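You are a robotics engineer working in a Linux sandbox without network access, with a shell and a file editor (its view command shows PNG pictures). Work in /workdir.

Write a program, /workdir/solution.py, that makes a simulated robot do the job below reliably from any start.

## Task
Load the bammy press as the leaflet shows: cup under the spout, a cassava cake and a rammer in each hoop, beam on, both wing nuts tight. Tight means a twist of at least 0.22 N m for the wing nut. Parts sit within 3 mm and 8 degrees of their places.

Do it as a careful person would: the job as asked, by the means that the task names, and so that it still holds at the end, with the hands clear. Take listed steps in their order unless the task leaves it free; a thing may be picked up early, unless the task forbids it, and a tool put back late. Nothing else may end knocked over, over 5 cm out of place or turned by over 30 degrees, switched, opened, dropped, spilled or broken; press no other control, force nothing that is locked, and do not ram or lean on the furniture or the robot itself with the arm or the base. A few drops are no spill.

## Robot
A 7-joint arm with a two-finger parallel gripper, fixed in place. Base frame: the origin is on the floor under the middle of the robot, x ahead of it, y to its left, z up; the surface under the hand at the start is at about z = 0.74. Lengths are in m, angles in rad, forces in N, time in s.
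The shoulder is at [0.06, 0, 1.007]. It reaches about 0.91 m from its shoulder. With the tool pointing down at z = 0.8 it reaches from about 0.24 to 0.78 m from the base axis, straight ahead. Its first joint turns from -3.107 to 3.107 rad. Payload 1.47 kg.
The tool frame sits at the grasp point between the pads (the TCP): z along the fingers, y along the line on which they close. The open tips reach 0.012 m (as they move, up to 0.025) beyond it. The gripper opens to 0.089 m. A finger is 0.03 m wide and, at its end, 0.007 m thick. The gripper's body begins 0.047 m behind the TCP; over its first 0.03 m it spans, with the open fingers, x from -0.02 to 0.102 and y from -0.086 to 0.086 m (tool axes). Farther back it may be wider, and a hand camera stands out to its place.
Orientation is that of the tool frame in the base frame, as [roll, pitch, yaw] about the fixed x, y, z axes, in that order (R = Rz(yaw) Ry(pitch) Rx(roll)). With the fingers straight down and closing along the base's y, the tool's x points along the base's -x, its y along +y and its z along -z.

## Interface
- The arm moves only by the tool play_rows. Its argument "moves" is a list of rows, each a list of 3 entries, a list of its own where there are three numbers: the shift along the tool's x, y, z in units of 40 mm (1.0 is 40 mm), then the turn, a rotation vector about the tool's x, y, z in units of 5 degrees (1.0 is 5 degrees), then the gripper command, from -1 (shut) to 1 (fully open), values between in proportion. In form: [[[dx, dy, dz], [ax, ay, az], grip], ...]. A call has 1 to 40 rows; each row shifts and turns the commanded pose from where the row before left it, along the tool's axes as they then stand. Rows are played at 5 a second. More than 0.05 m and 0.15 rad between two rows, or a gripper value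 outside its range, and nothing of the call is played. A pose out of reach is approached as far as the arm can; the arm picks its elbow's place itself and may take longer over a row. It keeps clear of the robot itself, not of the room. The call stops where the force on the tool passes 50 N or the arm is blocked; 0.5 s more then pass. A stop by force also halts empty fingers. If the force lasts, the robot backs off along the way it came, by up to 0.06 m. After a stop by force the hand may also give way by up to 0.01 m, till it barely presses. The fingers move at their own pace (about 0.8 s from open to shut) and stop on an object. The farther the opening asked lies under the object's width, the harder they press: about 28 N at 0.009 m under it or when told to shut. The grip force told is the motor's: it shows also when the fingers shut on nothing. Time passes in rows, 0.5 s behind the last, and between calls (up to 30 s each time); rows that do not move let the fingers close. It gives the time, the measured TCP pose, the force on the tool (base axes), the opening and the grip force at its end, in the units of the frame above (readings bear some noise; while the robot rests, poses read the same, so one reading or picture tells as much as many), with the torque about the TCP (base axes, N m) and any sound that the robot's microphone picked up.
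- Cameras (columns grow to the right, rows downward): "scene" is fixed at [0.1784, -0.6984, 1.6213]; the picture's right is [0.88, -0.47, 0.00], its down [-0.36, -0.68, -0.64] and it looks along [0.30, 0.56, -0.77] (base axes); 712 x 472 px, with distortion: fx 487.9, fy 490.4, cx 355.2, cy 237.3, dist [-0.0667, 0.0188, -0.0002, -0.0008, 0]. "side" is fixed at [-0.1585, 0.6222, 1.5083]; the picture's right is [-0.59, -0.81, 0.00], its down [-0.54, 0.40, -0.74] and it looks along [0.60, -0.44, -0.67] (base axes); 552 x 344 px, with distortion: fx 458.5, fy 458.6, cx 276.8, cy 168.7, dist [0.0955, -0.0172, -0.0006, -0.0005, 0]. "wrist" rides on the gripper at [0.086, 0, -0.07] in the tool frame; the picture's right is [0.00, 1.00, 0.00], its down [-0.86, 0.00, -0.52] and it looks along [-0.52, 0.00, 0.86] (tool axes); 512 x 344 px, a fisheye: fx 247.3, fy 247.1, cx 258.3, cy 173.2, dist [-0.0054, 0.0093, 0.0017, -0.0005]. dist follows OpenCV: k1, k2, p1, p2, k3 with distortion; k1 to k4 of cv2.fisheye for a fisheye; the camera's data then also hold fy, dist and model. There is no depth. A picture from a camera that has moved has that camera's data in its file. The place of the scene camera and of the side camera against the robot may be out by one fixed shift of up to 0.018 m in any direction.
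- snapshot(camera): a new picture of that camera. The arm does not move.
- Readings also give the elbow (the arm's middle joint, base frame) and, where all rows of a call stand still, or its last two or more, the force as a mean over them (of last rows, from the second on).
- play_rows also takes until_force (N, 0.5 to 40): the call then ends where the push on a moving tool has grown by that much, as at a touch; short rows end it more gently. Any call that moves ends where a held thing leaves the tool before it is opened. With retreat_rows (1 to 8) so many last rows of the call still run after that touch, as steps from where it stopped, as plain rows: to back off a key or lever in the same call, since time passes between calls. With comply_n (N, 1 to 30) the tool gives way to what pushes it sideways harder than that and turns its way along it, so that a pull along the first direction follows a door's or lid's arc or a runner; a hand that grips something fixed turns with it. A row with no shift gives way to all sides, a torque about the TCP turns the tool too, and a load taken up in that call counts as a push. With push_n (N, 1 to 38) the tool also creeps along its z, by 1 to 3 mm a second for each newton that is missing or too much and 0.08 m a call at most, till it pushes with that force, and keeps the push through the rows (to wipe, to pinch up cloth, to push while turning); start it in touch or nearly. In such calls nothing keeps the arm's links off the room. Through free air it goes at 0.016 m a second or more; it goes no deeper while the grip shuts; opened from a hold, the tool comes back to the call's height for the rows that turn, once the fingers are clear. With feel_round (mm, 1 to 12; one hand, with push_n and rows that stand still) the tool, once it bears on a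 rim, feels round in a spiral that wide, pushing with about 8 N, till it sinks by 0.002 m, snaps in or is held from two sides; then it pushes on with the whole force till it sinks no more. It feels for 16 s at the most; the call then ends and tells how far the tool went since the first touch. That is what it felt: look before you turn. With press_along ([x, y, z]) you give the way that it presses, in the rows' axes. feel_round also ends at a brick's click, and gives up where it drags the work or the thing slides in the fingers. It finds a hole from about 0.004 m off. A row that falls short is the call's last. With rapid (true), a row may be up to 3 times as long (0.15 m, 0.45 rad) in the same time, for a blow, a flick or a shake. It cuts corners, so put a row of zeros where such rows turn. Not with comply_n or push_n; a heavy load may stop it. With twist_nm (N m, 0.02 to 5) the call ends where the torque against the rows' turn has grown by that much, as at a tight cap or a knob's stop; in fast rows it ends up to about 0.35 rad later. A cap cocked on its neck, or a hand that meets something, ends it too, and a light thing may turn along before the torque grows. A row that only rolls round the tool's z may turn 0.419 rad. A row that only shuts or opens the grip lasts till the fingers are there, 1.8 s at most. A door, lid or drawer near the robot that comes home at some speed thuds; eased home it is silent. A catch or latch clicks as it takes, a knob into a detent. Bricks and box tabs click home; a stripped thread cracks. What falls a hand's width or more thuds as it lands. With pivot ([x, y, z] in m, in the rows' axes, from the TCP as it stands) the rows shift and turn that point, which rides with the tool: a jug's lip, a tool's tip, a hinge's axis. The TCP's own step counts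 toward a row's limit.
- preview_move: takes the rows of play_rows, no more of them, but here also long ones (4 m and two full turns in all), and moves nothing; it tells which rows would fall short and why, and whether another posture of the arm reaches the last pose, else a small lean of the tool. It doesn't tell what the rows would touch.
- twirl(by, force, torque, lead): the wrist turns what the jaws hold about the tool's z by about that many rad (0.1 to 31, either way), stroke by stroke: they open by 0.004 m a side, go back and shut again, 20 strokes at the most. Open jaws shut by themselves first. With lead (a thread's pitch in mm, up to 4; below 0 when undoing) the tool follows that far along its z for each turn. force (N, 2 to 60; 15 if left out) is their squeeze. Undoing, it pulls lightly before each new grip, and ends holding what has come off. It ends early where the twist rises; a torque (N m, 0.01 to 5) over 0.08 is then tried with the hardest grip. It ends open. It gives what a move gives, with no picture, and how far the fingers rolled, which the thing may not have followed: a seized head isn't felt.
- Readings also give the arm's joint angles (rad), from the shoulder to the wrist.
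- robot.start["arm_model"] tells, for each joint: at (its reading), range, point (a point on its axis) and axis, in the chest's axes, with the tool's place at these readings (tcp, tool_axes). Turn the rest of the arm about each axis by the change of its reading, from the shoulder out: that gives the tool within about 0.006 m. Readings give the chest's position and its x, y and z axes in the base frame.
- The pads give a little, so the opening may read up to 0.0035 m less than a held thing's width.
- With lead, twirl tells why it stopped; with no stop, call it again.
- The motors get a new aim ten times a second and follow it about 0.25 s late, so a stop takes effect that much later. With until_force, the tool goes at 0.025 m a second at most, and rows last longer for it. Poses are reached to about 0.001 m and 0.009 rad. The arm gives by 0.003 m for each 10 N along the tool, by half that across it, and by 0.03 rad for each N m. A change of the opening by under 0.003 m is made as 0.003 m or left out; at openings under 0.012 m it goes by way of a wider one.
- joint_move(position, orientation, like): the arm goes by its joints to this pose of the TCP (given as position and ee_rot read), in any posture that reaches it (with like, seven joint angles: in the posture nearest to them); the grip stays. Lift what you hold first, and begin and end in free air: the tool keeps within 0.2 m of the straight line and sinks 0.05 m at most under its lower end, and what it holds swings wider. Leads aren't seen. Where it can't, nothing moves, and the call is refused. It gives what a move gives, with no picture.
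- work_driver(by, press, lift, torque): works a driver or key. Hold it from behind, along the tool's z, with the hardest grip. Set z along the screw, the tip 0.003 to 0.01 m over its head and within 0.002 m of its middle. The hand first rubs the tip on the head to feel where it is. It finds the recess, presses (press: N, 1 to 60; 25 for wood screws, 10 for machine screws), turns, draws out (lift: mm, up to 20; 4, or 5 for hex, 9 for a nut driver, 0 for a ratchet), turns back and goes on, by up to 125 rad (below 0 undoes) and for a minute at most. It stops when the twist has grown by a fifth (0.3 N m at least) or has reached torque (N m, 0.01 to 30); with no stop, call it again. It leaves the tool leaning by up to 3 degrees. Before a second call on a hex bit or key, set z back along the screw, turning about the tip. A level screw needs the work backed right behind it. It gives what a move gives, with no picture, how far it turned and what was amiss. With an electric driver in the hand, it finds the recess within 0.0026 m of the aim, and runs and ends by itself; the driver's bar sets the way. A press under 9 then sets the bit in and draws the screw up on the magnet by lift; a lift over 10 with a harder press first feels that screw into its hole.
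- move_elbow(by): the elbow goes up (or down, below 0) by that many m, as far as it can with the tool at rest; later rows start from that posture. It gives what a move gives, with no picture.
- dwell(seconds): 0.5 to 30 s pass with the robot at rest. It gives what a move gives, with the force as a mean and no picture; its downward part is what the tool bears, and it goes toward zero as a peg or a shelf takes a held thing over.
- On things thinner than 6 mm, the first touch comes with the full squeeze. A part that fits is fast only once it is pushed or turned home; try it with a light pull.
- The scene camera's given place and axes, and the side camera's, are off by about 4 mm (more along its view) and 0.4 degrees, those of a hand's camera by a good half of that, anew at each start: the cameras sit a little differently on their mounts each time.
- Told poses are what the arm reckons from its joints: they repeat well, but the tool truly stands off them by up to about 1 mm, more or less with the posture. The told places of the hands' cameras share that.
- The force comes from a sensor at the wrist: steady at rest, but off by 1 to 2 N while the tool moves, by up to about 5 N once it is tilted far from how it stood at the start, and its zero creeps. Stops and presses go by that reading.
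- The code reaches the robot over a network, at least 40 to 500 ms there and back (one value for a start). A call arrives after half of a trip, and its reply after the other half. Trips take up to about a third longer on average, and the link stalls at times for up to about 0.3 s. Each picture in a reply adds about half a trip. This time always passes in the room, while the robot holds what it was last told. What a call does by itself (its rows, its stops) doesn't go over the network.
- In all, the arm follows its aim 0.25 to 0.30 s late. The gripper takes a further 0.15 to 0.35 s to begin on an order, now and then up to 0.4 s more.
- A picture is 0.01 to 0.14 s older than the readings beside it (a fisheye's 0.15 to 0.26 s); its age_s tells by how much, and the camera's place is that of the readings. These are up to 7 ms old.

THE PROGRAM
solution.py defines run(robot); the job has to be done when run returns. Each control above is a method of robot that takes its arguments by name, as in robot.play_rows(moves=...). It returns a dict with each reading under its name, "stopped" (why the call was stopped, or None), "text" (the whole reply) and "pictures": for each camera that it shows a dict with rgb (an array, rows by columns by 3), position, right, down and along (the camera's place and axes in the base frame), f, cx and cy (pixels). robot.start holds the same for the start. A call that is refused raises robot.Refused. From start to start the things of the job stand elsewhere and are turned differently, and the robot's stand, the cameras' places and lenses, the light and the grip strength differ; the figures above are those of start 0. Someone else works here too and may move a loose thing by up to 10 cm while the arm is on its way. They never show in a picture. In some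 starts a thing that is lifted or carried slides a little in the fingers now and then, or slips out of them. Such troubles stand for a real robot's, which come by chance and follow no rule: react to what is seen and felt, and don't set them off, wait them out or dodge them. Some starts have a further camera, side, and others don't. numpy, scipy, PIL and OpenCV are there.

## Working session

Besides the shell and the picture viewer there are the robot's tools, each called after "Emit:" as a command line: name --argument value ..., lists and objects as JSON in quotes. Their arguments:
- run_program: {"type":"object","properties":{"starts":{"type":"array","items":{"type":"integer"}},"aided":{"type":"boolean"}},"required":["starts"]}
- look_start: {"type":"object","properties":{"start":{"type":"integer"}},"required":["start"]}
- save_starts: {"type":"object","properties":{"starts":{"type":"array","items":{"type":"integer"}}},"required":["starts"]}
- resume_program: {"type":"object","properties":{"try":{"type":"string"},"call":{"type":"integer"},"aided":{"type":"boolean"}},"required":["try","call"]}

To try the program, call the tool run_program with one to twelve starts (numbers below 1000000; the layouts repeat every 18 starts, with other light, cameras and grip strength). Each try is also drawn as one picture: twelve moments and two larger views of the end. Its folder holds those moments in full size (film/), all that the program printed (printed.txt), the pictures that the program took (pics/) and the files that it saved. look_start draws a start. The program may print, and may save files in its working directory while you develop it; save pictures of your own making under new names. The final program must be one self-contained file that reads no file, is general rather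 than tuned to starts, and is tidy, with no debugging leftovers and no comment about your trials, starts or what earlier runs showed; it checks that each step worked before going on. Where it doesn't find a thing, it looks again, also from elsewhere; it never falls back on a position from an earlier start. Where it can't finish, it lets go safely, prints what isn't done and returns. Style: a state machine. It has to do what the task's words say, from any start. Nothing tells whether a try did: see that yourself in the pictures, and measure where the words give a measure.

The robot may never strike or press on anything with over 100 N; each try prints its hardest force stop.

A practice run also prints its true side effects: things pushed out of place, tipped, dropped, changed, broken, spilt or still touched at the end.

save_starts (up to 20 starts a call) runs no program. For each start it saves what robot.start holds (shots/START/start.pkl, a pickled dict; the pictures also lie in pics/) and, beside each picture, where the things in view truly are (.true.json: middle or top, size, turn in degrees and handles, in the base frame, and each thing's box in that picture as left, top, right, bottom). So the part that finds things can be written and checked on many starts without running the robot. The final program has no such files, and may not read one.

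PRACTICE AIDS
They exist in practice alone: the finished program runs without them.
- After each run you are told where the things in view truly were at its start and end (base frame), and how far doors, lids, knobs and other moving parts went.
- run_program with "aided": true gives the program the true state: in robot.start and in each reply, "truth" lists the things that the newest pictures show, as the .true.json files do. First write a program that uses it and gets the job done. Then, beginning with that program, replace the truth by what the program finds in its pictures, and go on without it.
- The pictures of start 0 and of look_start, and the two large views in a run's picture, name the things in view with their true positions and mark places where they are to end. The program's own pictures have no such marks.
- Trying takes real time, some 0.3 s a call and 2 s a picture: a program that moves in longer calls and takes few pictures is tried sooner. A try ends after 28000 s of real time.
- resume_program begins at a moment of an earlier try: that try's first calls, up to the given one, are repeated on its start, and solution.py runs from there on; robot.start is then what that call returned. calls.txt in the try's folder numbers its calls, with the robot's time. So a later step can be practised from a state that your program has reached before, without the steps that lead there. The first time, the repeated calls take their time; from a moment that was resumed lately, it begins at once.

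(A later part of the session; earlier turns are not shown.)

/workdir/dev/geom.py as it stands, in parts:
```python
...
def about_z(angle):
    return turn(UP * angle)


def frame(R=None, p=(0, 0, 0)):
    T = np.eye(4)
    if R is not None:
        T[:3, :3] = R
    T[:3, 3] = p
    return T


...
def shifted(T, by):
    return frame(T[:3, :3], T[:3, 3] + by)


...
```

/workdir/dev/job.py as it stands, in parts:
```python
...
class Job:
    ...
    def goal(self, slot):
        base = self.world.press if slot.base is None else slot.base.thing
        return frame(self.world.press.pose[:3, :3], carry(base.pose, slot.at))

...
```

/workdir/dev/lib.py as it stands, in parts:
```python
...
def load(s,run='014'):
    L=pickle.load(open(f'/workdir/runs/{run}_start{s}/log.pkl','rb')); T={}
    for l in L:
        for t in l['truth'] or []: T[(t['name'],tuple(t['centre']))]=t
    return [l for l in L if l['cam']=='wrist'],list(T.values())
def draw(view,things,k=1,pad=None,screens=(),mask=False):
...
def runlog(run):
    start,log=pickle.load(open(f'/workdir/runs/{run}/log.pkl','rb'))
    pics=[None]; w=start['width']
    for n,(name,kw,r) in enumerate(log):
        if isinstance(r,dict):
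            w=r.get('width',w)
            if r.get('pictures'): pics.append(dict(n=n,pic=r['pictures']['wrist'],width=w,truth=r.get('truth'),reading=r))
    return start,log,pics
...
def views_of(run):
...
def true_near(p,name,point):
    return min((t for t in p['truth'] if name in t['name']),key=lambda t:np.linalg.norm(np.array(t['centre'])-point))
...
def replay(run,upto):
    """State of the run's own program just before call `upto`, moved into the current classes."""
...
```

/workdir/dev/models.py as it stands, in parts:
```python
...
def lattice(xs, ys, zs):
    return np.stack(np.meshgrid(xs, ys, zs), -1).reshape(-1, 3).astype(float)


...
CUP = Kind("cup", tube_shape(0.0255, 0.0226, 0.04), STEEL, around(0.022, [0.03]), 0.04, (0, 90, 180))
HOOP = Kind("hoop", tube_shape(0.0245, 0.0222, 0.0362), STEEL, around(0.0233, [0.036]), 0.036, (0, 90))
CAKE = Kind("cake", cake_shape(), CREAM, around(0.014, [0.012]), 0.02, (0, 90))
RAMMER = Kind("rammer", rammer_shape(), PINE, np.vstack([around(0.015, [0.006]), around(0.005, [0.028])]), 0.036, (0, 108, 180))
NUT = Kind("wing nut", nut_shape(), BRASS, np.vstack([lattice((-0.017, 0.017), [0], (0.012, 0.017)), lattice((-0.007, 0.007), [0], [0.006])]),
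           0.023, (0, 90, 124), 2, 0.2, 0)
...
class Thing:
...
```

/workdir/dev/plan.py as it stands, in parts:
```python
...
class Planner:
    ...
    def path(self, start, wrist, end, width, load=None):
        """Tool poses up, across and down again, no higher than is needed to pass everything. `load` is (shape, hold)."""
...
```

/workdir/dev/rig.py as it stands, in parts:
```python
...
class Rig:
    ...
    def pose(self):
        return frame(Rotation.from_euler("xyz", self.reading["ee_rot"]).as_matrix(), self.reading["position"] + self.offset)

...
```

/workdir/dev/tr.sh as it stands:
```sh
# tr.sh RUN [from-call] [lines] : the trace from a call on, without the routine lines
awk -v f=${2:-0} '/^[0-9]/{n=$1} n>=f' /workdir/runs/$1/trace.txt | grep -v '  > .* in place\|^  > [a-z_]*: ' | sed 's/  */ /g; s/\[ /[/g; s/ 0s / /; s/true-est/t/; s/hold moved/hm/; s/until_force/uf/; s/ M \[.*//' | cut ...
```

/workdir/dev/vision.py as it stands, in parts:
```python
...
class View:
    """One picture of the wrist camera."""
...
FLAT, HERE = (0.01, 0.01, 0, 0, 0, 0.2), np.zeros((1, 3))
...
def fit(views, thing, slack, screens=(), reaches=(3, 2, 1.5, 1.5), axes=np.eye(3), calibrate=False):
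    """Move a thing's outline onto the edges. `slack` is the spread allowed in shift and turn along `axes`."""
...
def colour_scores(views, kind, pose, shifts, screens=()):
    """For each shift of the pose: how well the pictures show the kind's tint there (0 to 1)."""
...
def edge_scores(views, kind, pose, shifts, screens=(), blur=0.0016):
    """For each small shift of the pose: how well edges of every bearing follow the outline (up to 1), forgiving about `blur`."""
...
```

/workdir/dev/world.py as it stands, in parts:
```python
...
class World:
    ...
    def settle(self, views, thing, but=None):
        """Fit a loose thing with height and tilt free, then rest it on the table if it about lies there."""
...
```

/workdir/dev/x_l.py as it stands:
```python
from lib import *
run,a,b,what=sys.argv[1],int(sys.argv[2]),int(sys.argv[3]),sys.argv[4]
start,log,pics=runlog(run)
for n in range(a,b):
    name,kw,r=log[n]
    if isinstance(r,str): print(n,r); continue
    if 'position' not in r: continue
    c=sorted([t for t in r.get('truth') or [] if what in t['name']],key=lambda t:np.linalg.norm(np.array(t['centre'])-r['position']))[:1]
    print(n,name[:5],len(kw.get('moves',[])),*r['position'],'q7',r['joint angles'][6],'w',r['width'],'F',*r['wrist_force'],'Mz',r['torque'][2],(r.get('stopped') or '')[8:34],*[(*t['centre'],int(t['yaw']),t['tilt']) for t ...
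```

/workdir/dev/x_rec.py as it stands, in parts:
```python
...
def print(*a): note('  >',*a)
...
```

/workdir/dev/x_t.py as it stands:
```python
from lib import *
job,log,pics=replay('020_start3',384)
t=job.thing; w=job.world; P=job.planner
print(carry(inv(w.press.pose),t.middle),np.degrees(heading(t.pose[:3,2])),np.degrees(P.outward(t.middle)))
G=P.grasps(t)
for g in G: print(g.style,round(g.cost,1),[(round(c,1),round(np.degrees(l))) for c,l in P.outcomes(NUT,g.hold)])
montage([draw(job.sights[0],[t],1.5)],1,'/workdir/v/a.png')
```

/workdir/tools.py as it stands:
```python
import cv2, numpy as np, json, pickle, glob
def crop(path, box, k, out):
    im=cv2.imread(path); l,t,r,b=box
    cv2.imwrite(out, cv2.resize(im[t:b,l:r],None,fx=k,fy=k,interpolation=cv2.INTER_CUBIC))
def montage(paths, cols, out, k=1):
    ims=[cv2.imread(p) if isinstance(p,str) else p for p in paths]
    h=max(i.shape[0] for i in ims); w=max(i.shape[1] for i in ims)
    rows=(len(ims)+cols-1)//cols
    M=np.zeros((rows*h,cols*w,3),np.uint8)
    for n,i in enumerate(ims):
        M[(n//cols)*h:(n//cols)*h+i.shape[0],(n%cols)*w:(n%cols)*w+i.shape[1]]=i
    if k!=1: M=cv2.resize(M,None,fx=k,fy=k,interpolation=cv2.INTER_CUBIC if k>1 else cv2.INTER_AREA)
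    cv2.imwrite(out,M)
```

```bash
cd /workdir/dev; sh tr.sh 020_start12 425 70
```

```text
429 p85 set_aside->LOCATE 
433 p86 locate->APPROACH wing nut [83.9 -566.4 750.4] tilt 0 sc 0.80 | t [-0.3 -0. 0. ] tilt 0
437 p87 approach->TAKE wing nut [84.2 -566.4 750.4] tilt 0 sc 0.68 | t [-0.5 0. 0. ] tilt 0 style (0, 0) cost 0.0 direct True
 p88 hm [0.4 0.2 -0.1] mm [0. 1.2 -0. ] deg e0.69 1 sc 0.26 | t [-0.8 0.8 0.8] tilt 0
440 p88 take->BRING w 0.0455 f 28.2
 p89 hm [0. 0.1 -0. ] mm [0. -0. -0.] deg e0.65 0 sc 0.34 | t [-1.3 -0.7 0.3] tilt 1
 stop {'uf': 3} short by 1.9 F [0.5, 0.2, -0.9]
449 p89 insert->START_THREAD 
453 p89 start_thread->SET_ASIDE 
456 p89 set_aside !! stopped in row 4: the force on the tool passed its limit at 50 N (the readings are from after the stop); the commanded pose is no
457 p89 recover->SEARCH 
460 p92 search->SURVEY 1s wing nut [469.3 -367.4 919.5] tilt 1 sc 0.00 | t [3.4 -1. -13. ] tilt 0
470 p103 survey->TAKE_STOCK 
503 p103 take_stock->CHOOSE 22s nut:0.36/90
503 p104 locate->APPROACH wing nut [141.6 -735.9 748.2] tilt 90 sc 0.56 | t [-1.2 0.5 0.2] tilt 90
506 p105 approach->TAKE wing nut [141.3 -735.8 748.2] tilt 90 sc 0.57 | t [-0.9 0.4 0.2] tilt 90 style (10, 0) cost 0.9 direct False
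509 p105 take->SET_ASIDE w 0.0459 f 27.8
514 p105 set_aside->LOCATE 
518 p106 locate->APPROACH wing nut [80.7 -568.4 748.2] tilt 90 sc 0.46 | t [-1.3 1. 0.2] tilt 90
522 p107 approach->TAKE 1s wing nut [81.1 -568.5 748.2] tilt 90 sc 0.60 | t [-1.6 1.1 0.2] tilt 90 style (-20, 0) cost 1.7 direct False
525 p107 take->SET_ASIDE w 0.0189 f 28.1
 stop {'uf': 3} short by 7.7 F [0.3, 0.1, -1.3]
530 p107 set_aside->LOCATE 
534 p108 locate->APPROACH wing nut [91.2 -566.4 750.4] tilt 0 sc 0.79 | t [-0.7 1. -0. ] tilt 0
538 p109 approach->TAKE wing nut [91.5 -566.2 750.4] tilt 0 sc 0.68 | t [-1. 0.8 0. ] tilt 0 style (0, 0) cost 0.0 direct True
541 p110 take !! the wing nut is not in the hand as it should be
548 p110 recover->SEARCH 
551 p113 search->LOCATE 1s wing nut [49.6 -582.1 748.2] tilt 90 sc 0.52 | t [-1. 0.7 0.3] tilt 90
561 p114 locate->APPROACH wing nut [49.3 -582.4 748.2] tilt 90 sc 0.61 | t [-0.6 1. 0.3] tilt 90
564 p115 approach->TAKE 1s wing nut [49.3 -582.4 748.2] tilt 90 sc 0.65 | t [-0.7 1. 0.3] tilt 90 style (-20, 0) cost 1.7 direct False
567 p115 take->SET_ASIDE w 0.0141 f 28.3
573 p115 set_aside !! stopped in row 5: the held thing left the tool; the commanded pose is now the measured one
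574 p115 recover->SEARCH 
577 p118 search->LOCATE 1s wing nut [97.7 -574. 747. ] tilt 124 sc 0.43 | t [-1. 0.6 0.6] tilt 124
589 p119 locate->APPROACH wing nut [97.5 -574.1 747. ] tilt 124 sc 0.40 | t [-0.8 0.7 0.5] tilt 124
592 p120 approach->TAKE 1s wing nut [97.5 -574.1 747. ] tilt 124 sc 0.39 | t [-0.8 0.7 0.6] tilt 124 style (0, 1) cost 0.1 direct False
595 p120 take->SET_ASIDE w 0.0459 f 27.4
600 p120 set_aside->LOCATE 
604 p121 locate->APPROACH wing nut [83.7 -571.6 748.2] tilt 90 sc 0.53 | t [-1. 0.2 0.3] tilt 90
608 p122 approach->TAKE 1s wing nut [83.7 -571.5 747.3] tilt 90 sc 0.52 | t [-1.1 0.1 1.2] tilt 90 style (-28, 4) cost 5.0 direct False
611 p122 take->SET_ASIDE w 0.0181 f 27.9
617 p122 set_aside->LOCATE 1s 
621 p123 locate->APPROACH wing nut [82.9 -554. 750.4] tilt 0 sc 0.58 | t [-0.3 0.6 0.1] tilt 0
625 p124 approach->TAKE 1s wing nut [83.1 -553.9 750.4] tilt 0 sc 0.65 | t [-0.5 0.5 -0. ] tilt 0 style (0, 0) cost 0.3 direct True
 p125 hm [1. 0.2 -0.2] mm [0. 0. -0.] deg e0.73 0 sc 0.43 | t [-1.3 0.8 0.1] tilt 0
628 p125 take->BRING w 0.0455 f 27.7
 p126 hm [0.1 0.1 -0.1] mm [-0. 0. 0.] deg e0.61 0 sc 0.29 | t [-1.2 -1.2 0.4] tilt 0
 stop {'uf': 3} short by 15.8 F [0.3, -0.4, -2.1]
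636 p126 insert->START_THREAD 
640 p126 start_thread->BRING 
 p127 hm [-0. -0. -0.2] mm [0. -0. -0.] deg e0.59 0 sc 0.32 | t [-0.7 -1.1 -0.2] tilt 1
 stop {'uf': 3} short by 14.4 F [0.1, -0.4, -2.6]
645 p127 insert->START_THREAD 
649 p127 start_thread->SET_ASIDE 
652 p127 set_aside->LOCATE 1s 
656 p128 locate->APPROACH wing nut [84.2 -568.3 750.4] tilt 0 sc 0.80 | t [-0.7 0.9 -0. ] tilt 0
661 p129 approach->TAKE wing nut [84.3 -568.3 750.4] tilt 0 sc 0.69 | t [-0.8 0.9 -0. ] tilt 0 style (0, 0) cost 0.0 direct True
 p130 hm [0.5 0.1 -0.1] mm [0. 1.4 -0. ] deg e0.66 1 sc 0.25 | t [-1. 0.3 -0.1] tilt 0
664 p130 take->BRING w 0.0455 f 27.7
 p131 hm [-0. -0.1 -1.1] mm [0. 3.8 -0. ] deg e0.46 4 sc 0.21 | t [-1.5 0.1 0.9] tilt 6
 p132 hm [0.3 0.1 1.1] mm [0. -0. -0.] deg e0.44 0 sc 0.15 | t [-1. -0.1 1.8] tilt 8
 stop {'uf': 3} short by 12.4 F [0.5, -0.7, -2.3]
673 p132 insert->START_THREAD 
680 p132 start_thread->BRING 
 p133 hm [-0.5 -0.1 -1.1] mm [0. 0. -0.] deg e0.36 1 sc 0.12 | t [-0.8 -0.3 1.2] tilt 9
 stop {'uf': 3} short by 11.6 F [0.6, -0.2, -2.8]
685 p133 insert->START_THREAD 
689 p133 start_thread->SET_ASIDE 
692 p133 set_aside->LOCATE 1s 
696 p134 locate->APPROACH wing nut [86.6 -569.3 750.4] tilt 0 sc 0.78 | t [-1.1 0.8 -0.1] tilt 0
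```

```bash
cd /workdir/dev; python3 x_l.py 020_start12 440 458 nut; python3 - <<'E'
from lib import *
start,log,pics=runlog('020_start12')
for n in range(449,457):
    name,kw,r=log[n]
    print(n,name,{k:v for k,v in kw.items() if k!='moves'},r.get('stopped'),r.get('position'),r.get('wrist_force'),r.get('torque'))
E
sh tr.sh 020_start12 360 20
```

```text
440 play_ 1 0.0856 -0.5664 0.8174 q7 0.003 w 0.0596 F -0.1 -0.1 -1.5 Mz 0.0  (0.085, -0.566, 0.751, 3, 0)
441 play_ 1 0.0857 -0.5664 0.8175 q7 0.003 w 0.0596 F 0.0 -0.2 -1.6 Mz -0.01  (0.085, -0.566, 0.751, 3, 0)
442 play_ 12 0.086 -0.5661 0.7716 q7 0.003 w 0.0596 F 0.3 -0.2 -1.5 Mz 0.0  (0.085, -0.566, 0.751, 3, 0)
443 play_ 1 0.086 -0.5661 0.7719 q7 0.003 w 0.0455 F 0.2 -0.2 -1.3 Mz -0.01  (0.085, -0.566, 0.752, 3, 0)
444 play_ 4 0.086 -0.5657 0.8172 q7 -0.002 w 0.0455 F 0.3 0.1 -1.9 Mz -0.01  (0.085, -0.565, 0.797, 3, 0)
445 dwell 0 0.086 -0.5658 0.8171 q7 -0.002 w 0.0455 F 0.2 -0.1 -1.9 Mz -0.01  (0.085, -0.565, 0.797, 3, 0)
447 play_ 40 0.4573 -0.3854 0.9982 q7 -2.039 w 0.0455 F 0.2 -0.4 -1.7 Mz -0.01  (0.456, -0.387, 0.978, 170, 1)
448 play_ 5 0.4743 -0.3671 0.9494 q7 -2.142 w 0.0455 F 0.3 -0.2 -2.0 Mz -0.01  (0.473, -0.368, 0.929, -180, 1)
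449 dwell 0 0.4742 -0.3669 0.9493 q7 -2.142 w 0.0455 F 0.3 -0.2 -1.9 Mz -0.01  (0.473, -0.368, 0.929, -180, 1)
451 play_ 2 0.4737 -0.3671 0.9357 q7 -2.135 w 0.0455 F 0.2 0.0 -1.4 Mz -0.01  (0.473, -0.368, 0.915, -180, 1)
452 play_ 7 0.4744 -0.3665 0.9283 q7 -2.129 w 0.0455 F 0.5 0.2 -0.9 Mz 0.01 in row 7: the force on the (0.474, -0.368, 0.908, -180, 0)
453 play_ 37 0.4738 -0.3671 0.927 q7 2.389 w 0.0455 F -1.3 2.0 4.4 Mz 0.03  (0.474, -0.368, 0.907, -91, 0)
454 play_ 7 0.4738 -0.3671 0.9271 q7 2.389 w 0.0455 F 2.2 -1.6 -7.8 Mz -0.03  (0.474, -0.368, 0.907, -91, 0)
455 play_ 2 0.4731 -0.3673 0.9309 q7 2.389 w 0.0459 F 5.7 -5.9 -25.2 Mz 0.0  (0.474, -0.368, 0.907, -91, 0)
456 play_ 30 0.4717 -0.3686 0.9455 q7 2.384 w 0.0259 F 0.7 -0.5 -0.2 Mz 0.0 in row 4: the force on the (0.474, -0.368, 0.907, -91, 0)
457 dwell 0 0.4707 -0.3676 0.9408 q7 2.384 w 0.0 F 0.3 0.0 -1.5 Mz -0.01  (0.474, -0.368, 0.907, -91, 0)
449 dwell {'seconds': 0.5} None [0.4742, -0.3669, 0.9493] [0.3, -0.2, -1.9] [0.03, 0.02, -0.01]
450 snapshot {'camera': 'wrist'} None None None None
451 play_rows {} None [0.4737, -0.3671, 0.9357] [0.2, 0.0, -1.4] [0.0, 0.02, -0.01]
452 play_rows {'until_force': 3} stopped in row 7: the force on the tool changed by as much as was asked; the commanded pose now lies on the row's line, as far along as the tool got [0.4744, -0.3665, 0.9283] [0.5, 0.2, -0.9] [0.02, 0.0, 0.01]
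453 play_rows {'push_n': 4} None [0.4738, -0.3671, 0.927] [-1.3, 2.0, 4.4] [0.08, 0.11, 0.03]
454 play_rows {'until_force': 7} None [0.4738, -0.3671, 0.9271] [2.2, -1.6, -7.8] [0.0, -0.01, -0.03]
455 play_rows {} None [0.4731, -0.3673, 0.9309] [5.7, -5.9, -25.2] [-0.07, -0.01, 0.0]
456 play_rows {} stopped in row 4: the force on the tool passed its limit at 50 N (the readings are from after the stop); the commanded pose is now the measured one [0.4717, -0.3686, 0.9455] [0.7, -0.5, -0.2] [0.06, 0.08, 0.0]
362 p73 approach->TAKE 3s rammer [131.7 -509.9 756.9] tilt 0 sc 0.66 | t [-1.1 -0.4 0.5] tilt 0 style (0, 0) cost 0.0 direct True
 p74 hm [0. 0. 0.] mm [0. 0. -0.] deg e0.39 0 sc 0.38 | t [-0.9 -0.6 0.2] tilt 0
365 p74 take->BRING w 0.0241 f 27.6
 p75 hm [0. 0. -0.] mm [0. -0. 0.] deg e0.39 0 sc 0.37 | t [-0.6 -0.4 0.4] tilt 0
373 p75 insert->VERIFY 
380 p76 verify->CHOOSE rammer [336. -508. 849.1] tilt 0 sc 0.61 | t [-1.4 0.8 0.3] tilt 0 off goal [-0.2 -1.2 -0. ]
384 p77 locate->APPROACH beam [90. -444.6 748.9] tilt 0 sc 0.88 | t [-0.4 0.3 0.5] tilt 0
387 p78 approach->TAKE 1s beam [89.9 -444.6 748.9] tilt 0 sc 0.84 | t [-0.2 0.3 0.5] tilt 0 style (0, 0) cost 0.2 direct True
 p79 hm [0.1 0.2 -1.3] mm [0. 0. 0.] deg e0.82 0 sc 0.80 | t [-0.6 0.9 -0.7] tilt 0
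390 p79 take->BRING w 0.03 f 27.9
 p80 hm [-0. 0. -0.1] mm [0. 0. 0.] deg e0.75 0 sc 0.71 | t [-0.6 0.2 -1.5] tilt 0
398 p80 insert->EASE_DOWN 
 p81 hm [-0.5 -0. 1.6] mm [-0. 0.9 0. ] deg e0.70 1 sc 0.66 | t [-1.1 0.1 0.3] tilt 0
 p82 hm [-0.2 -0. -0.5] mm [0. 0.1 -0. ] deg e0.64 0 sc 0.61 | t [-1.4 -0.6 -0.4] tilt 0
402 p82 ease_down->VERIFY 
414 p83 verify->CHOOSE beam [385.2 -456.8 878. ] tilt 0 sc 0.70 | t [-1.5 -0.6 0.5] tilt 0 off goal [0.5 -0.3 0. ]
418 p84 locate->APPROACH 1s wing nut [84. -640.4 748.2] tilt 90 sc 0.71 | t [-1.4 1. 0.2] tilt 90
421 p85 approach->TAKE 1s wing nut [84. -640.1 748.2] tilt 90 sc 0.63 | t [-1.4 0.7 0.2] tilt 90 style (-20, 0) cost 2.0 direct False
424 p85 take->SET_ASIDE w 0.0459 f 27.5
429 p85 set_aside->LOCATE 
```

```bash
cd /workdir/dev; grep -a 'nut' ../runs/020_start3/trace.txt | sed 's/  */ /g' | cut -c1-140 | head -14; python3 x_t.py; python3 - <<'E'
import json,glob
for s in range(18):
    f=glob.glob(f'/workdir/shots/{s}/**/*scene*.true.json',recursive=True)
    print(s,len(f),end='; ')
E
```

```text
55 p18 take_stock->CHOOSE 49s oard:0.48 beam:0.83 cake:0.72 cake:0.67 cake:0.67 mmer:0.62 mmer:0.58/1 mmer:0.55 nut:0.44/90 nut:0.43/90 cup:
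380 p77 locate->APPROACH 0s wing nut [ 475.4 -104.4 749.3] tilt 90 sc 0.67 | true-est [ 0.5 0.7 -0.8] tilt 90
384 p77 approach->MAKE_ROOM 1s wing nut [ 475.4 -104.4 749.3] tilt 90 sc 0.67 | true-est [ 0.5 0.7 -0.8] tilt 90
384 p77 make_room !! no way to take the wing nut
 > make_room: no way to take the wing nut
386 p78 locate->APPROACH 0s wing nut [ 475.3 -104.4 749.3] tilt 90 sc 0.64 | true-est [ 0.6 0.7 -0.8] tilt 90
389 p78 approach->MAKE_ROOM 1s wing nut [ 475.3 -104.4 749.3] tilt 90 sc 0.64 | true-est [ 0.6 0.7 -0.8] tilt 90
389 p78 make_room !! no way to take the wing nut
 > make_room: no way to take the wing nut
425 p89 take_stock->CHOOSE 9s nut:0.47/90 nut:0.38/90
425 p90 locate->APPROACH 0s wing nut [ 475.3 -104.3 749.3] tilt 90 sc 0.53 | true-est [ 0.6 0.4 -0.8] tilt 90
428 p90 approach->MAKE_ROOM 1s wing nut [ 475.3 -104.3 749.3] tilt 90 sc 0.53 | true-est [ 0.6 0.4 -0.8] tilt 90
428 p90 make_room !! no way to take the wing nut
 > make_room: no way to take the wing nut
[ 0.1045 -0.1201  0.0093] 26.378448868214623 -14.104121796329826
0 1; 1 1; 2 1; 3 1; 4 1; 5 1; 6 1; 7 1; 8 1; 9 1; 10 1; 11 1; 12 1; 13 1; 14 1; 15 1; 16 1; 17 1; 
```

View /workdir/v/a.png

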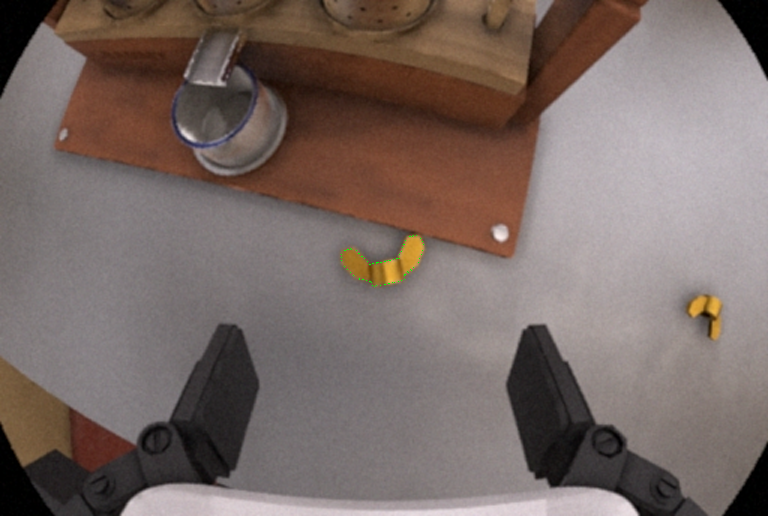

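```bash
cd /workdir/dev; python3 - <<'E'
import json,glob
f=glob.glob(f'/workdir/shots/3/**/*scene*.true.json',recursive=True)
d=json.load(open(f[0]))
d=d if isinstance(d,list) else d.get('things',d)
for t in d:
    if 'nut' in t['name'] or 'press' in t['name']: print(t)
E
grep -a -i 'moved\|someone' ../runs/020_start3/*.txt | head -5; ls ../runs/020_start3
```

```text
{'name': 'press beam', 'centre': [0.399, -0.21, 0.75], 'size': [0.336, 0.03, 0.02], 'yaw': -88.0, 'tilt': 0, 'foot_top_z': [0.74, 0.76], 'box': [303, 284, 414, 422]}
{'name': 'wing nut', 'centre': [0.475, -0.104, 0.749], 'size': [0.046, 0.019, 0.023], 'yaw': 116.0, 'tilt': 90, 'foot_top_z': [0.74, 0.759], 'box': [351, 286, 372, 302]}
{'name': 'wing nut', 'centre': [0.498, -0.347, 0.749], 'size': [0.046, 0.019, 0.023], 'yaw': -110.0, 'tilt': 90, 'foot_top_z': [0.74, 0.759], 'box': [431, 366, 448, 390]}
../runs/020_start3/trace.txt:    p21 hold moved [-0.1  0.   0. ] mm [ 0. -0. -0.] deg e0.57  0 sc 0.57 | true-est [ 0.3  0.2 -0.6] tilt 0
../runs/020_start3/trace.txt:    p22 hold moved [0. 0. 0.] mm [-0. -0. -0.] deg e0.61  0 sc 0.61 | true-est [ 1.   1.  -0.2] tilt 0
../runs/020_start3/trace.txt:    p26 hold moved [0.  0.3 0. ] mm [-0. -0.  0.] deg e0.74  0 sc 0.74 | true-est [-0.2  1.  -0.1] tilt 0
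../runs/020_start3/trace.txt:    p27 hold moved [-0.1  0.   0.1] mm [-0.  -0.1  0. ] deg e0.74  0 sc 0.74 | true-est [-0.4  0.1 -0.3] tilt 0
../runs/020_start3/trace.txt:    p28 hold moved [ 0.   0.  -0.1] mm [-0.  0.  0.] deg e0.74  0 sc 0.74 | true-est [-0.7  0.8 -0.4] tilt 0
calls.txt
film
film.png
log.pkl
pics
printed.txt
solution.py
state384.pkl
trace.txt
```

```bash
cd /workdir/dev; cat > x_t.py <<'E'
from lib import *
job,log,pics=replay('020_start12',457)
w=job.world; cam=job.rig.camera
V=[View(pics[i]['pic'],pics[i]['width'],cam) for i in (90,91,92)]
slot=job.slot; goal=job.goal(slot); print(goal[:3,3])
best=[]
for a in np.arange(12)*np.pi/12:
    sh=lattice([0],[0],np.arange(0,0.012,0.001))
    sc=edge_scores(V,NUT,goal@frame(about_z(a)),sh)*colour_scores(V,NUT,goal@frame(about_z(a)),sh)
    best.append((sc.max(),a,sh[sc.argmax()]))
s,a,sh=max(best,key=lambda b:b[0]); print(s,a,sh)
t=fit(V,Thing(NUT,shifted(goal@frame(about_z(a)),sh)),(0.001,0.001,0.002,0.02,0.02,0.2)); print(t.score,t.edges,t.middle)
montage([draw(v,[t],4,pad=35) for v in V],3,'/workdir/v/a.png')
E
python3 x_t.py
```

```text
[ 0.473  -0.3681  0.8879]
0.2998609064350118 0.7853981633974483 [0.    0.    0.008]
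0.4242846870022799 0.6370728699806238 [ 0.4731 -0.368   0.9057]
```

View /workdir/v/a.png

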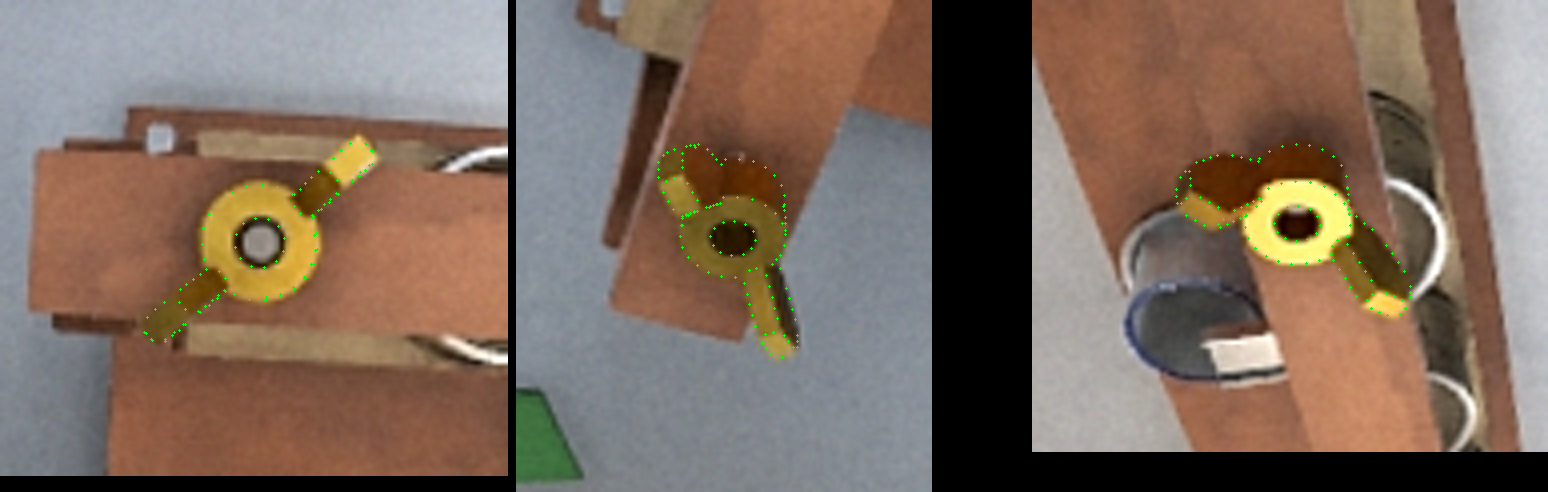

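```bash
cd /workdir/dev; python3 x_l.py 020_start16 622 631 nut; sh tr.sh 020_start16 140 22; python3 - <<'E'
from lib import *
import glob
for d in sorted(glob.glob('/workdir/runs/020_start*')):
    start,log,pics=runlog(os.path.basename(d)); out=[]
    for n,(name,kw,r) in enumerate(log):
        if kw.get('until_force')==7 and isinstance(r,dict):
            p=log[n-1][2]; out.append('%.1f/%.0f%s'%((r['position'][2]-p['position'][2])*1000,r['wrist_force'][2],'s' if r['stopped'] else ''))
    print(d[-7:],out)
E
```

```text
622 play_ 2 0.5452 -0.2237 0.9386 q7 -2.239 w 0.0456 F -0.1 0.6 0.0 Mz 0.02  (0.545, -0.223, 0.918, -165, 5)
623 play_ 7 0.5459 -0.2241 0.9302 q7 -2.238 w 0.0456 F 1.3 -0.3 -0.4 Mz 0.03 in row 7: the force on the (0.546, -0.224, 0.909, -166, 6)
624 play_ 38 0.5449 -0.2242 0.9305 q7 2.498 w 0.0456 F -1.3 1.1 4.7 Mz 0.04  (0.545, -0.224, 0.909, -83, 6)
625 play_ 7 0.5447 -0.2237 0.9347 q7 2.501 w 0.0456 F -0.2 1.0 -0.3 Mz 0.02  (0.544, -0.224, 0.914, -83, 6)
626 play_ 2 0.5448 -0.2239 0.9493 q7 2.505 w 0.0456 F -0.1 0.9 -0.2 Mz 0.03  (0.545, -0.224, 0.928, -83, 6)
627 play_ 36 0.4707 -0.3992 0.7992 q7 -0.108 w 0.0456 F 0.1 0.7 -0.2 Mz 0.02  (0.471, -0.398, 0.778, 45, 5)
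628 play_ 13 0.4705 -0.4002 0.7743 q7 -0.119 w 0.0456 F -0.3 0.9 -0.2 Mz 0.03  (0.471, -0.399, 0.753, 45, 5)
629 play_ 1 0.4702 -0.4 0.7742 q7 -0.119 w 0.0624 F -0.3 0.8 0.3 Mz 0.03  (0.47, -0.399, 0.751, 45, 0)
630 play_ 4 0.4706 -0.3999 0.8197 q7 -0.103 w 0.0624 F -0.2 0.6 0.1 Mz 0.03  (0.47, -0.399, 0.751, 45, 0)
141 p36 verify->CHOOSE hoop [543.9 -99.3 829.8] tilt 0 sc 0.86 | t [-0.4 1. -0.3] tilt 0 off goal [-0.3 -0.9 0. ]
145 p37 locate->APPROACH 1s hoop [737.6 261.4 757.7] tilt 0 sc 0.73 | t [-1. 1.2 -0.2] tilt 0
148 p38 approach->TAKE 1s hoop [739. 263.5 757.7] tilt 0 sc 0.45 | t [-2.5 -0.8 -0.2] tilt 0 style (10, 0) cost 0.9 direct True
 p39 hm [-0.4 0. 2. ] mm [-0. -0. -0.] deg e0.44 0 sc 0.42 | t [-1.6 0.4 1.6] tilt 0
151 p39 take->BRING w 0.048 f 27.8
 p40 hm [0.4 0. -3. ] mm [-0. 0. -0.] deg e0.33 0 sc 0.33 | t [-1.3 1.6 -1.3] tilt 0
 stop {'uf': 5.0} short by 8.9 F [0.0, 0.0, 0.7]
 p41 hm [-0.1 -0. 0. ] mm [-0. 0. 0.] deg e0.38 0 sc 0.37 | t [-1.5 1.8 -1.7] tilt 0
 stop {'uf': 5.0} short by 9.4 F [0.2, -0.2, 0.4]
 p42 hm [-0. -0. 0.] mm [-0. 0. 0.] deg e0.38 0 sc 0.38 | t [-0.8 2.3 -1.9] tilt 0
 stop {'uf': 5.0} short by 8.9 F [0.0, -0.2, 0.6]
 p43 hm [0. -0. 0.] mm [-0. 0. 0.] deg e0.37 0 sc 0.37 | t [-1.3 1.8 -1.2] tilt 0
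 stop {'uf': 5.0} short by 8.9 F [0.2, -0.3, 0.6]
 p44 hm [-0.2 -0. 1. ] mm [0. 0. 0.] deg e0.36 0 sc 0.35 | t [-1.2 2.1 -0.3] tilt 1
 stop {'uf': 5.0} short by 6.7 F [0.0, -0.8, 0.7]
 p45 hm [-0.1 -0. -0. ] mm [0. 0. 0.] deg e0.39 0 sc 0.38 | t [-1. 1.5 -0.8] tilt 1
 stop {'uf': 5.0} short by 8.1 F [-0.6, -0.4, 0.6]
 p46 hm [-0.1 0. -0. ] mm [0. 0. -0.] deg e0.38 1 sc 0.37 | t [-1.3 1.7 -0.7] tilt 1
 stop {'uf': 5.0} short by 6.3 F [-0.1, -0.4, 0.2]
 p47 hm [0.2 -0. -1. ] mm [-0. 0. -0.] deg e0.39 0 sc 0.39 | t [-1. 2. -1.9] tilt 1
 stop {'uf': 5.0} short by 8.9 F [0.2, 0.1, 0.8]
 p48 hm [-0.2 0. 1. ] mm [-0. 0. -0.] deg e0.40 0 sc 0.40 | t [-0.8 1.9 -0.2] tilt 1
_start0 ['0.0/-1s', '5.0/-0', '0.0/-1s']
_start1 ['0.0/-0s', '0.1/-1s']
start10 ['0.0/0s', '0.0/1s']
start11 ['0.0/-2s', '0.1/-2s']
start12 ['0.1/-8', '2.7/-3', '2.7/-3', '1.7/-3', '0.9/-3', '1.1/-3', '0.4/-3']
start13 ['0.0/-1s', '0.0/-1s']
start15 []
start16 ['0.0/-2s', '4.2/-0', '0.0/-1s']
start17 []
_start2 ['0.0/-1s', '0.0/-1s']
_start3 []
_start4 ['0.0/-0s', '0.0/-0s']
```

```bash
cd /workdir/dev; cat > x_t.py <<'E'
from lib import *
job,log,pics=replay('020_start16',148)
w=job.world; cam=job.rig.camera
V=[View(pics[i]['pic'],pics[i]['width'],cam) for i in (37,38)]
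for i in (37,38): print(true_near(pics[i],'hoop',job.thing.middle))
t=job.thing; print(t.middle,t.score)
t0=Thing(HOOP,frame(p=(0.7376,0.2614,t.pose[2,3])))
ims=[]
for vs in ([V[0]],[V[1]],V):
    f=w.settle(vs,t0); print(f.middle,f.edges,f.tilt); ims.append(draw(vs[-1],[f],4,pad=12))
montage(ims,3,'/workdir/v/a.png')
E
python3 x_t.py
```

```text
{'name': 'steel hoop', 'centre': [0.738, 0.263, 0.758], 'size': [0.049, 0.049, 0.036], 'yaw': 4.0, 'tilt': 0, 'foot_top_z': [0.74, 0.776]}
{'name': 'steel hoop', 'centre': [0.738, 0.263, 0.758], 'size': [0.049, 0.049, 0.036], 'yaw': 4.0, 'tilt': 0, 'foot_top_z': [0.74, 0.776]}
[0.7376 0.2614 0.7577] 0.7335929658860807
[0.7376 0.2614 0.7577] 0.7364280310008006 0.0
[0.7376 0.2653 0.7552] 0.43136319713277116 0.02967924044501078
[0.739  0.2635 0.7577] 0.4736488735216717 1.4901161193847656e-08
```

View /workdir/v/a.png

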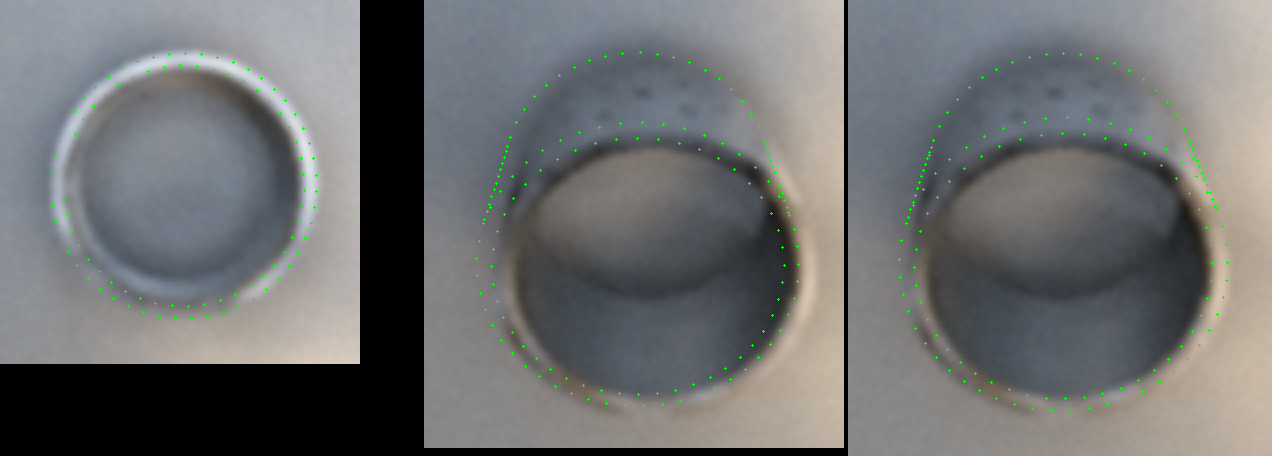

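```bash
cd /workdir/dev; cat > x_t.py <<'E'
from lib import *
import re,glob
for run in ['020_start16','020_start12','020_start0','020_start13']:
    get,pics,w,log=views_of(run)
    L=open(f'/workdir/runs/{run}/trace.txt').read().split('\n'); prev=None; out=[]
    for l in L:
        m=re.match(r'\d+ p(\d+) (locate|approach)->(\w+) \d+s (cup|hoop|rammer|cake) \[(.*?)\] tilt 0',l)
        if not m: continue
        i=int(m[1]); kind={'cup':CUP,'hoop':HOOP,'rammer':RAMMER,'cake':CAKE}[m[4]]; c=np.array(m[5].split(),float)/1000
        if m[2]=='locate': prev=(i,c); continue
        V=[get(prev[0]),get(i)]; t0=Thing(kind,frame(p=(*prev[1][:2],w.table)))
        a=w.settle(V,t0); b=fit(V,t0,FLAT,(),(2,1.5,1.5)); 
        sc=lambda t:np.mean([edge_scores([v],kind,t.pose,HERE,(),0)[0] for v in V])
        out.append('%s %.1f %.1f (%.2f %.2f)'%(m[4][:3],1000*np.linalg.norm((a.middle-t0.middle)[:2]),1000*np.linalg.norm((b.middle-t0.middle)[:2]),sc(a),sc(b)))
    print(run,'; '.join(out))
E
python3 x_t.py
```

```text
Traceback (most recent call last):
  File "/workdir/dev/x_t.py", line 9, in <module>
    i=int(m[1]); kind={'cup':CUP,'hoop':HOOP,'rammer':RAMMER,'cake':CAKE}[m[4]]; c=np.array(m[5].split(),float)/1000
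                                                                                   ~~~~~~~~^^^^^^^^^^^^^^^^^^^^
ValueError: could not convert string to float: '757.9]'
```

```bash
cd /workdir/dev; sed -i 's/\\\[(\.\*?)\\\] tilt 0/\\[([^\\]]*)\\] tilt [01] /' x_t.py; python3 x_t.py
```

```text
020_start16 cup 0.4 0.4 (0.71 0.71); hoo 0.4 0.4 (0.63 0.63); hoo 2.5 0.1 (0.51 0.52); hoo 2.6 0.1 (0.51 0.48); cak 0.9 0.9 (0.75 0.75); cak 1.5 1.3 (0.66 0.68); cak 1.6 1.4 (0.61 0.61); cak 0.2 0.1 (0.73 0.73); ram 0.6 0.6 (0.68 0.68); ram 0.6 0.6 (0.72 0.72); ram 1.4 1.4 (0.70 0.70)
020_start12 cup 0.3 0.3 (0.78 0.78); hoo 0.3 0.3 (0.64 0.64); hoo 0.1 0.2 (0.71 0.71); hoo 0.2 0.2 (0.50 0.50); hoo 0.0 0.0 (0.55 0.55); cak 0.4 0.4 (0.76 0.76); cak 0.1 0.2 (0.75 0.75); ram 0.9 0.9 (0.73 0.73); ram 0.5 0.5 (0.74 0.74); ram 1.0 1.0 (0.71 0.71); ram 0.9 0.9 (0.72 0.72)
020_start0 cup 3.1 0.0 (0.34 0.43); cup 0.1 0.1 (0.75 0.75); hoo 0.4 0.4 (0.52 0.52); hoo 0.0 0.0 (0.79 0.79); hoo 0.1 0.1 (0.49 0.49); hoo 0.1 0.1 (0.54 0.54); hoo 1.0 1.0 (0.59 0.59); cak 0.1 0.1 (0.67 0.67); cak 0.3 0.1 (0.72 0.47); cak 0.1 0.1 (0.66 0.66); ram 1.0 0.9 (0.61 0.61); ram 0.8 0.8 (0.69 0.69); ram 1.1 1.1 (0.65 0.65)
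020_start13 cup 0.4 0.4 (0.77 0.77); hoo 0.8 0.8 (0.56 0.56); hoo 0.3 0.2 (0.54 0.54); cak 0.1 0.1 (0.79 0.79); cak 0.7 0.6 (0.78 0.78); cak 0.3 0.3 (0.74 0.74); ram 0.8 0.8 (0.75 0.75); ram 0.8 0.8 (0.73 0.73); ram 0.7 0.7 (0.75 0.75); ram 0.5 0.5 (0.75 0.75)
```

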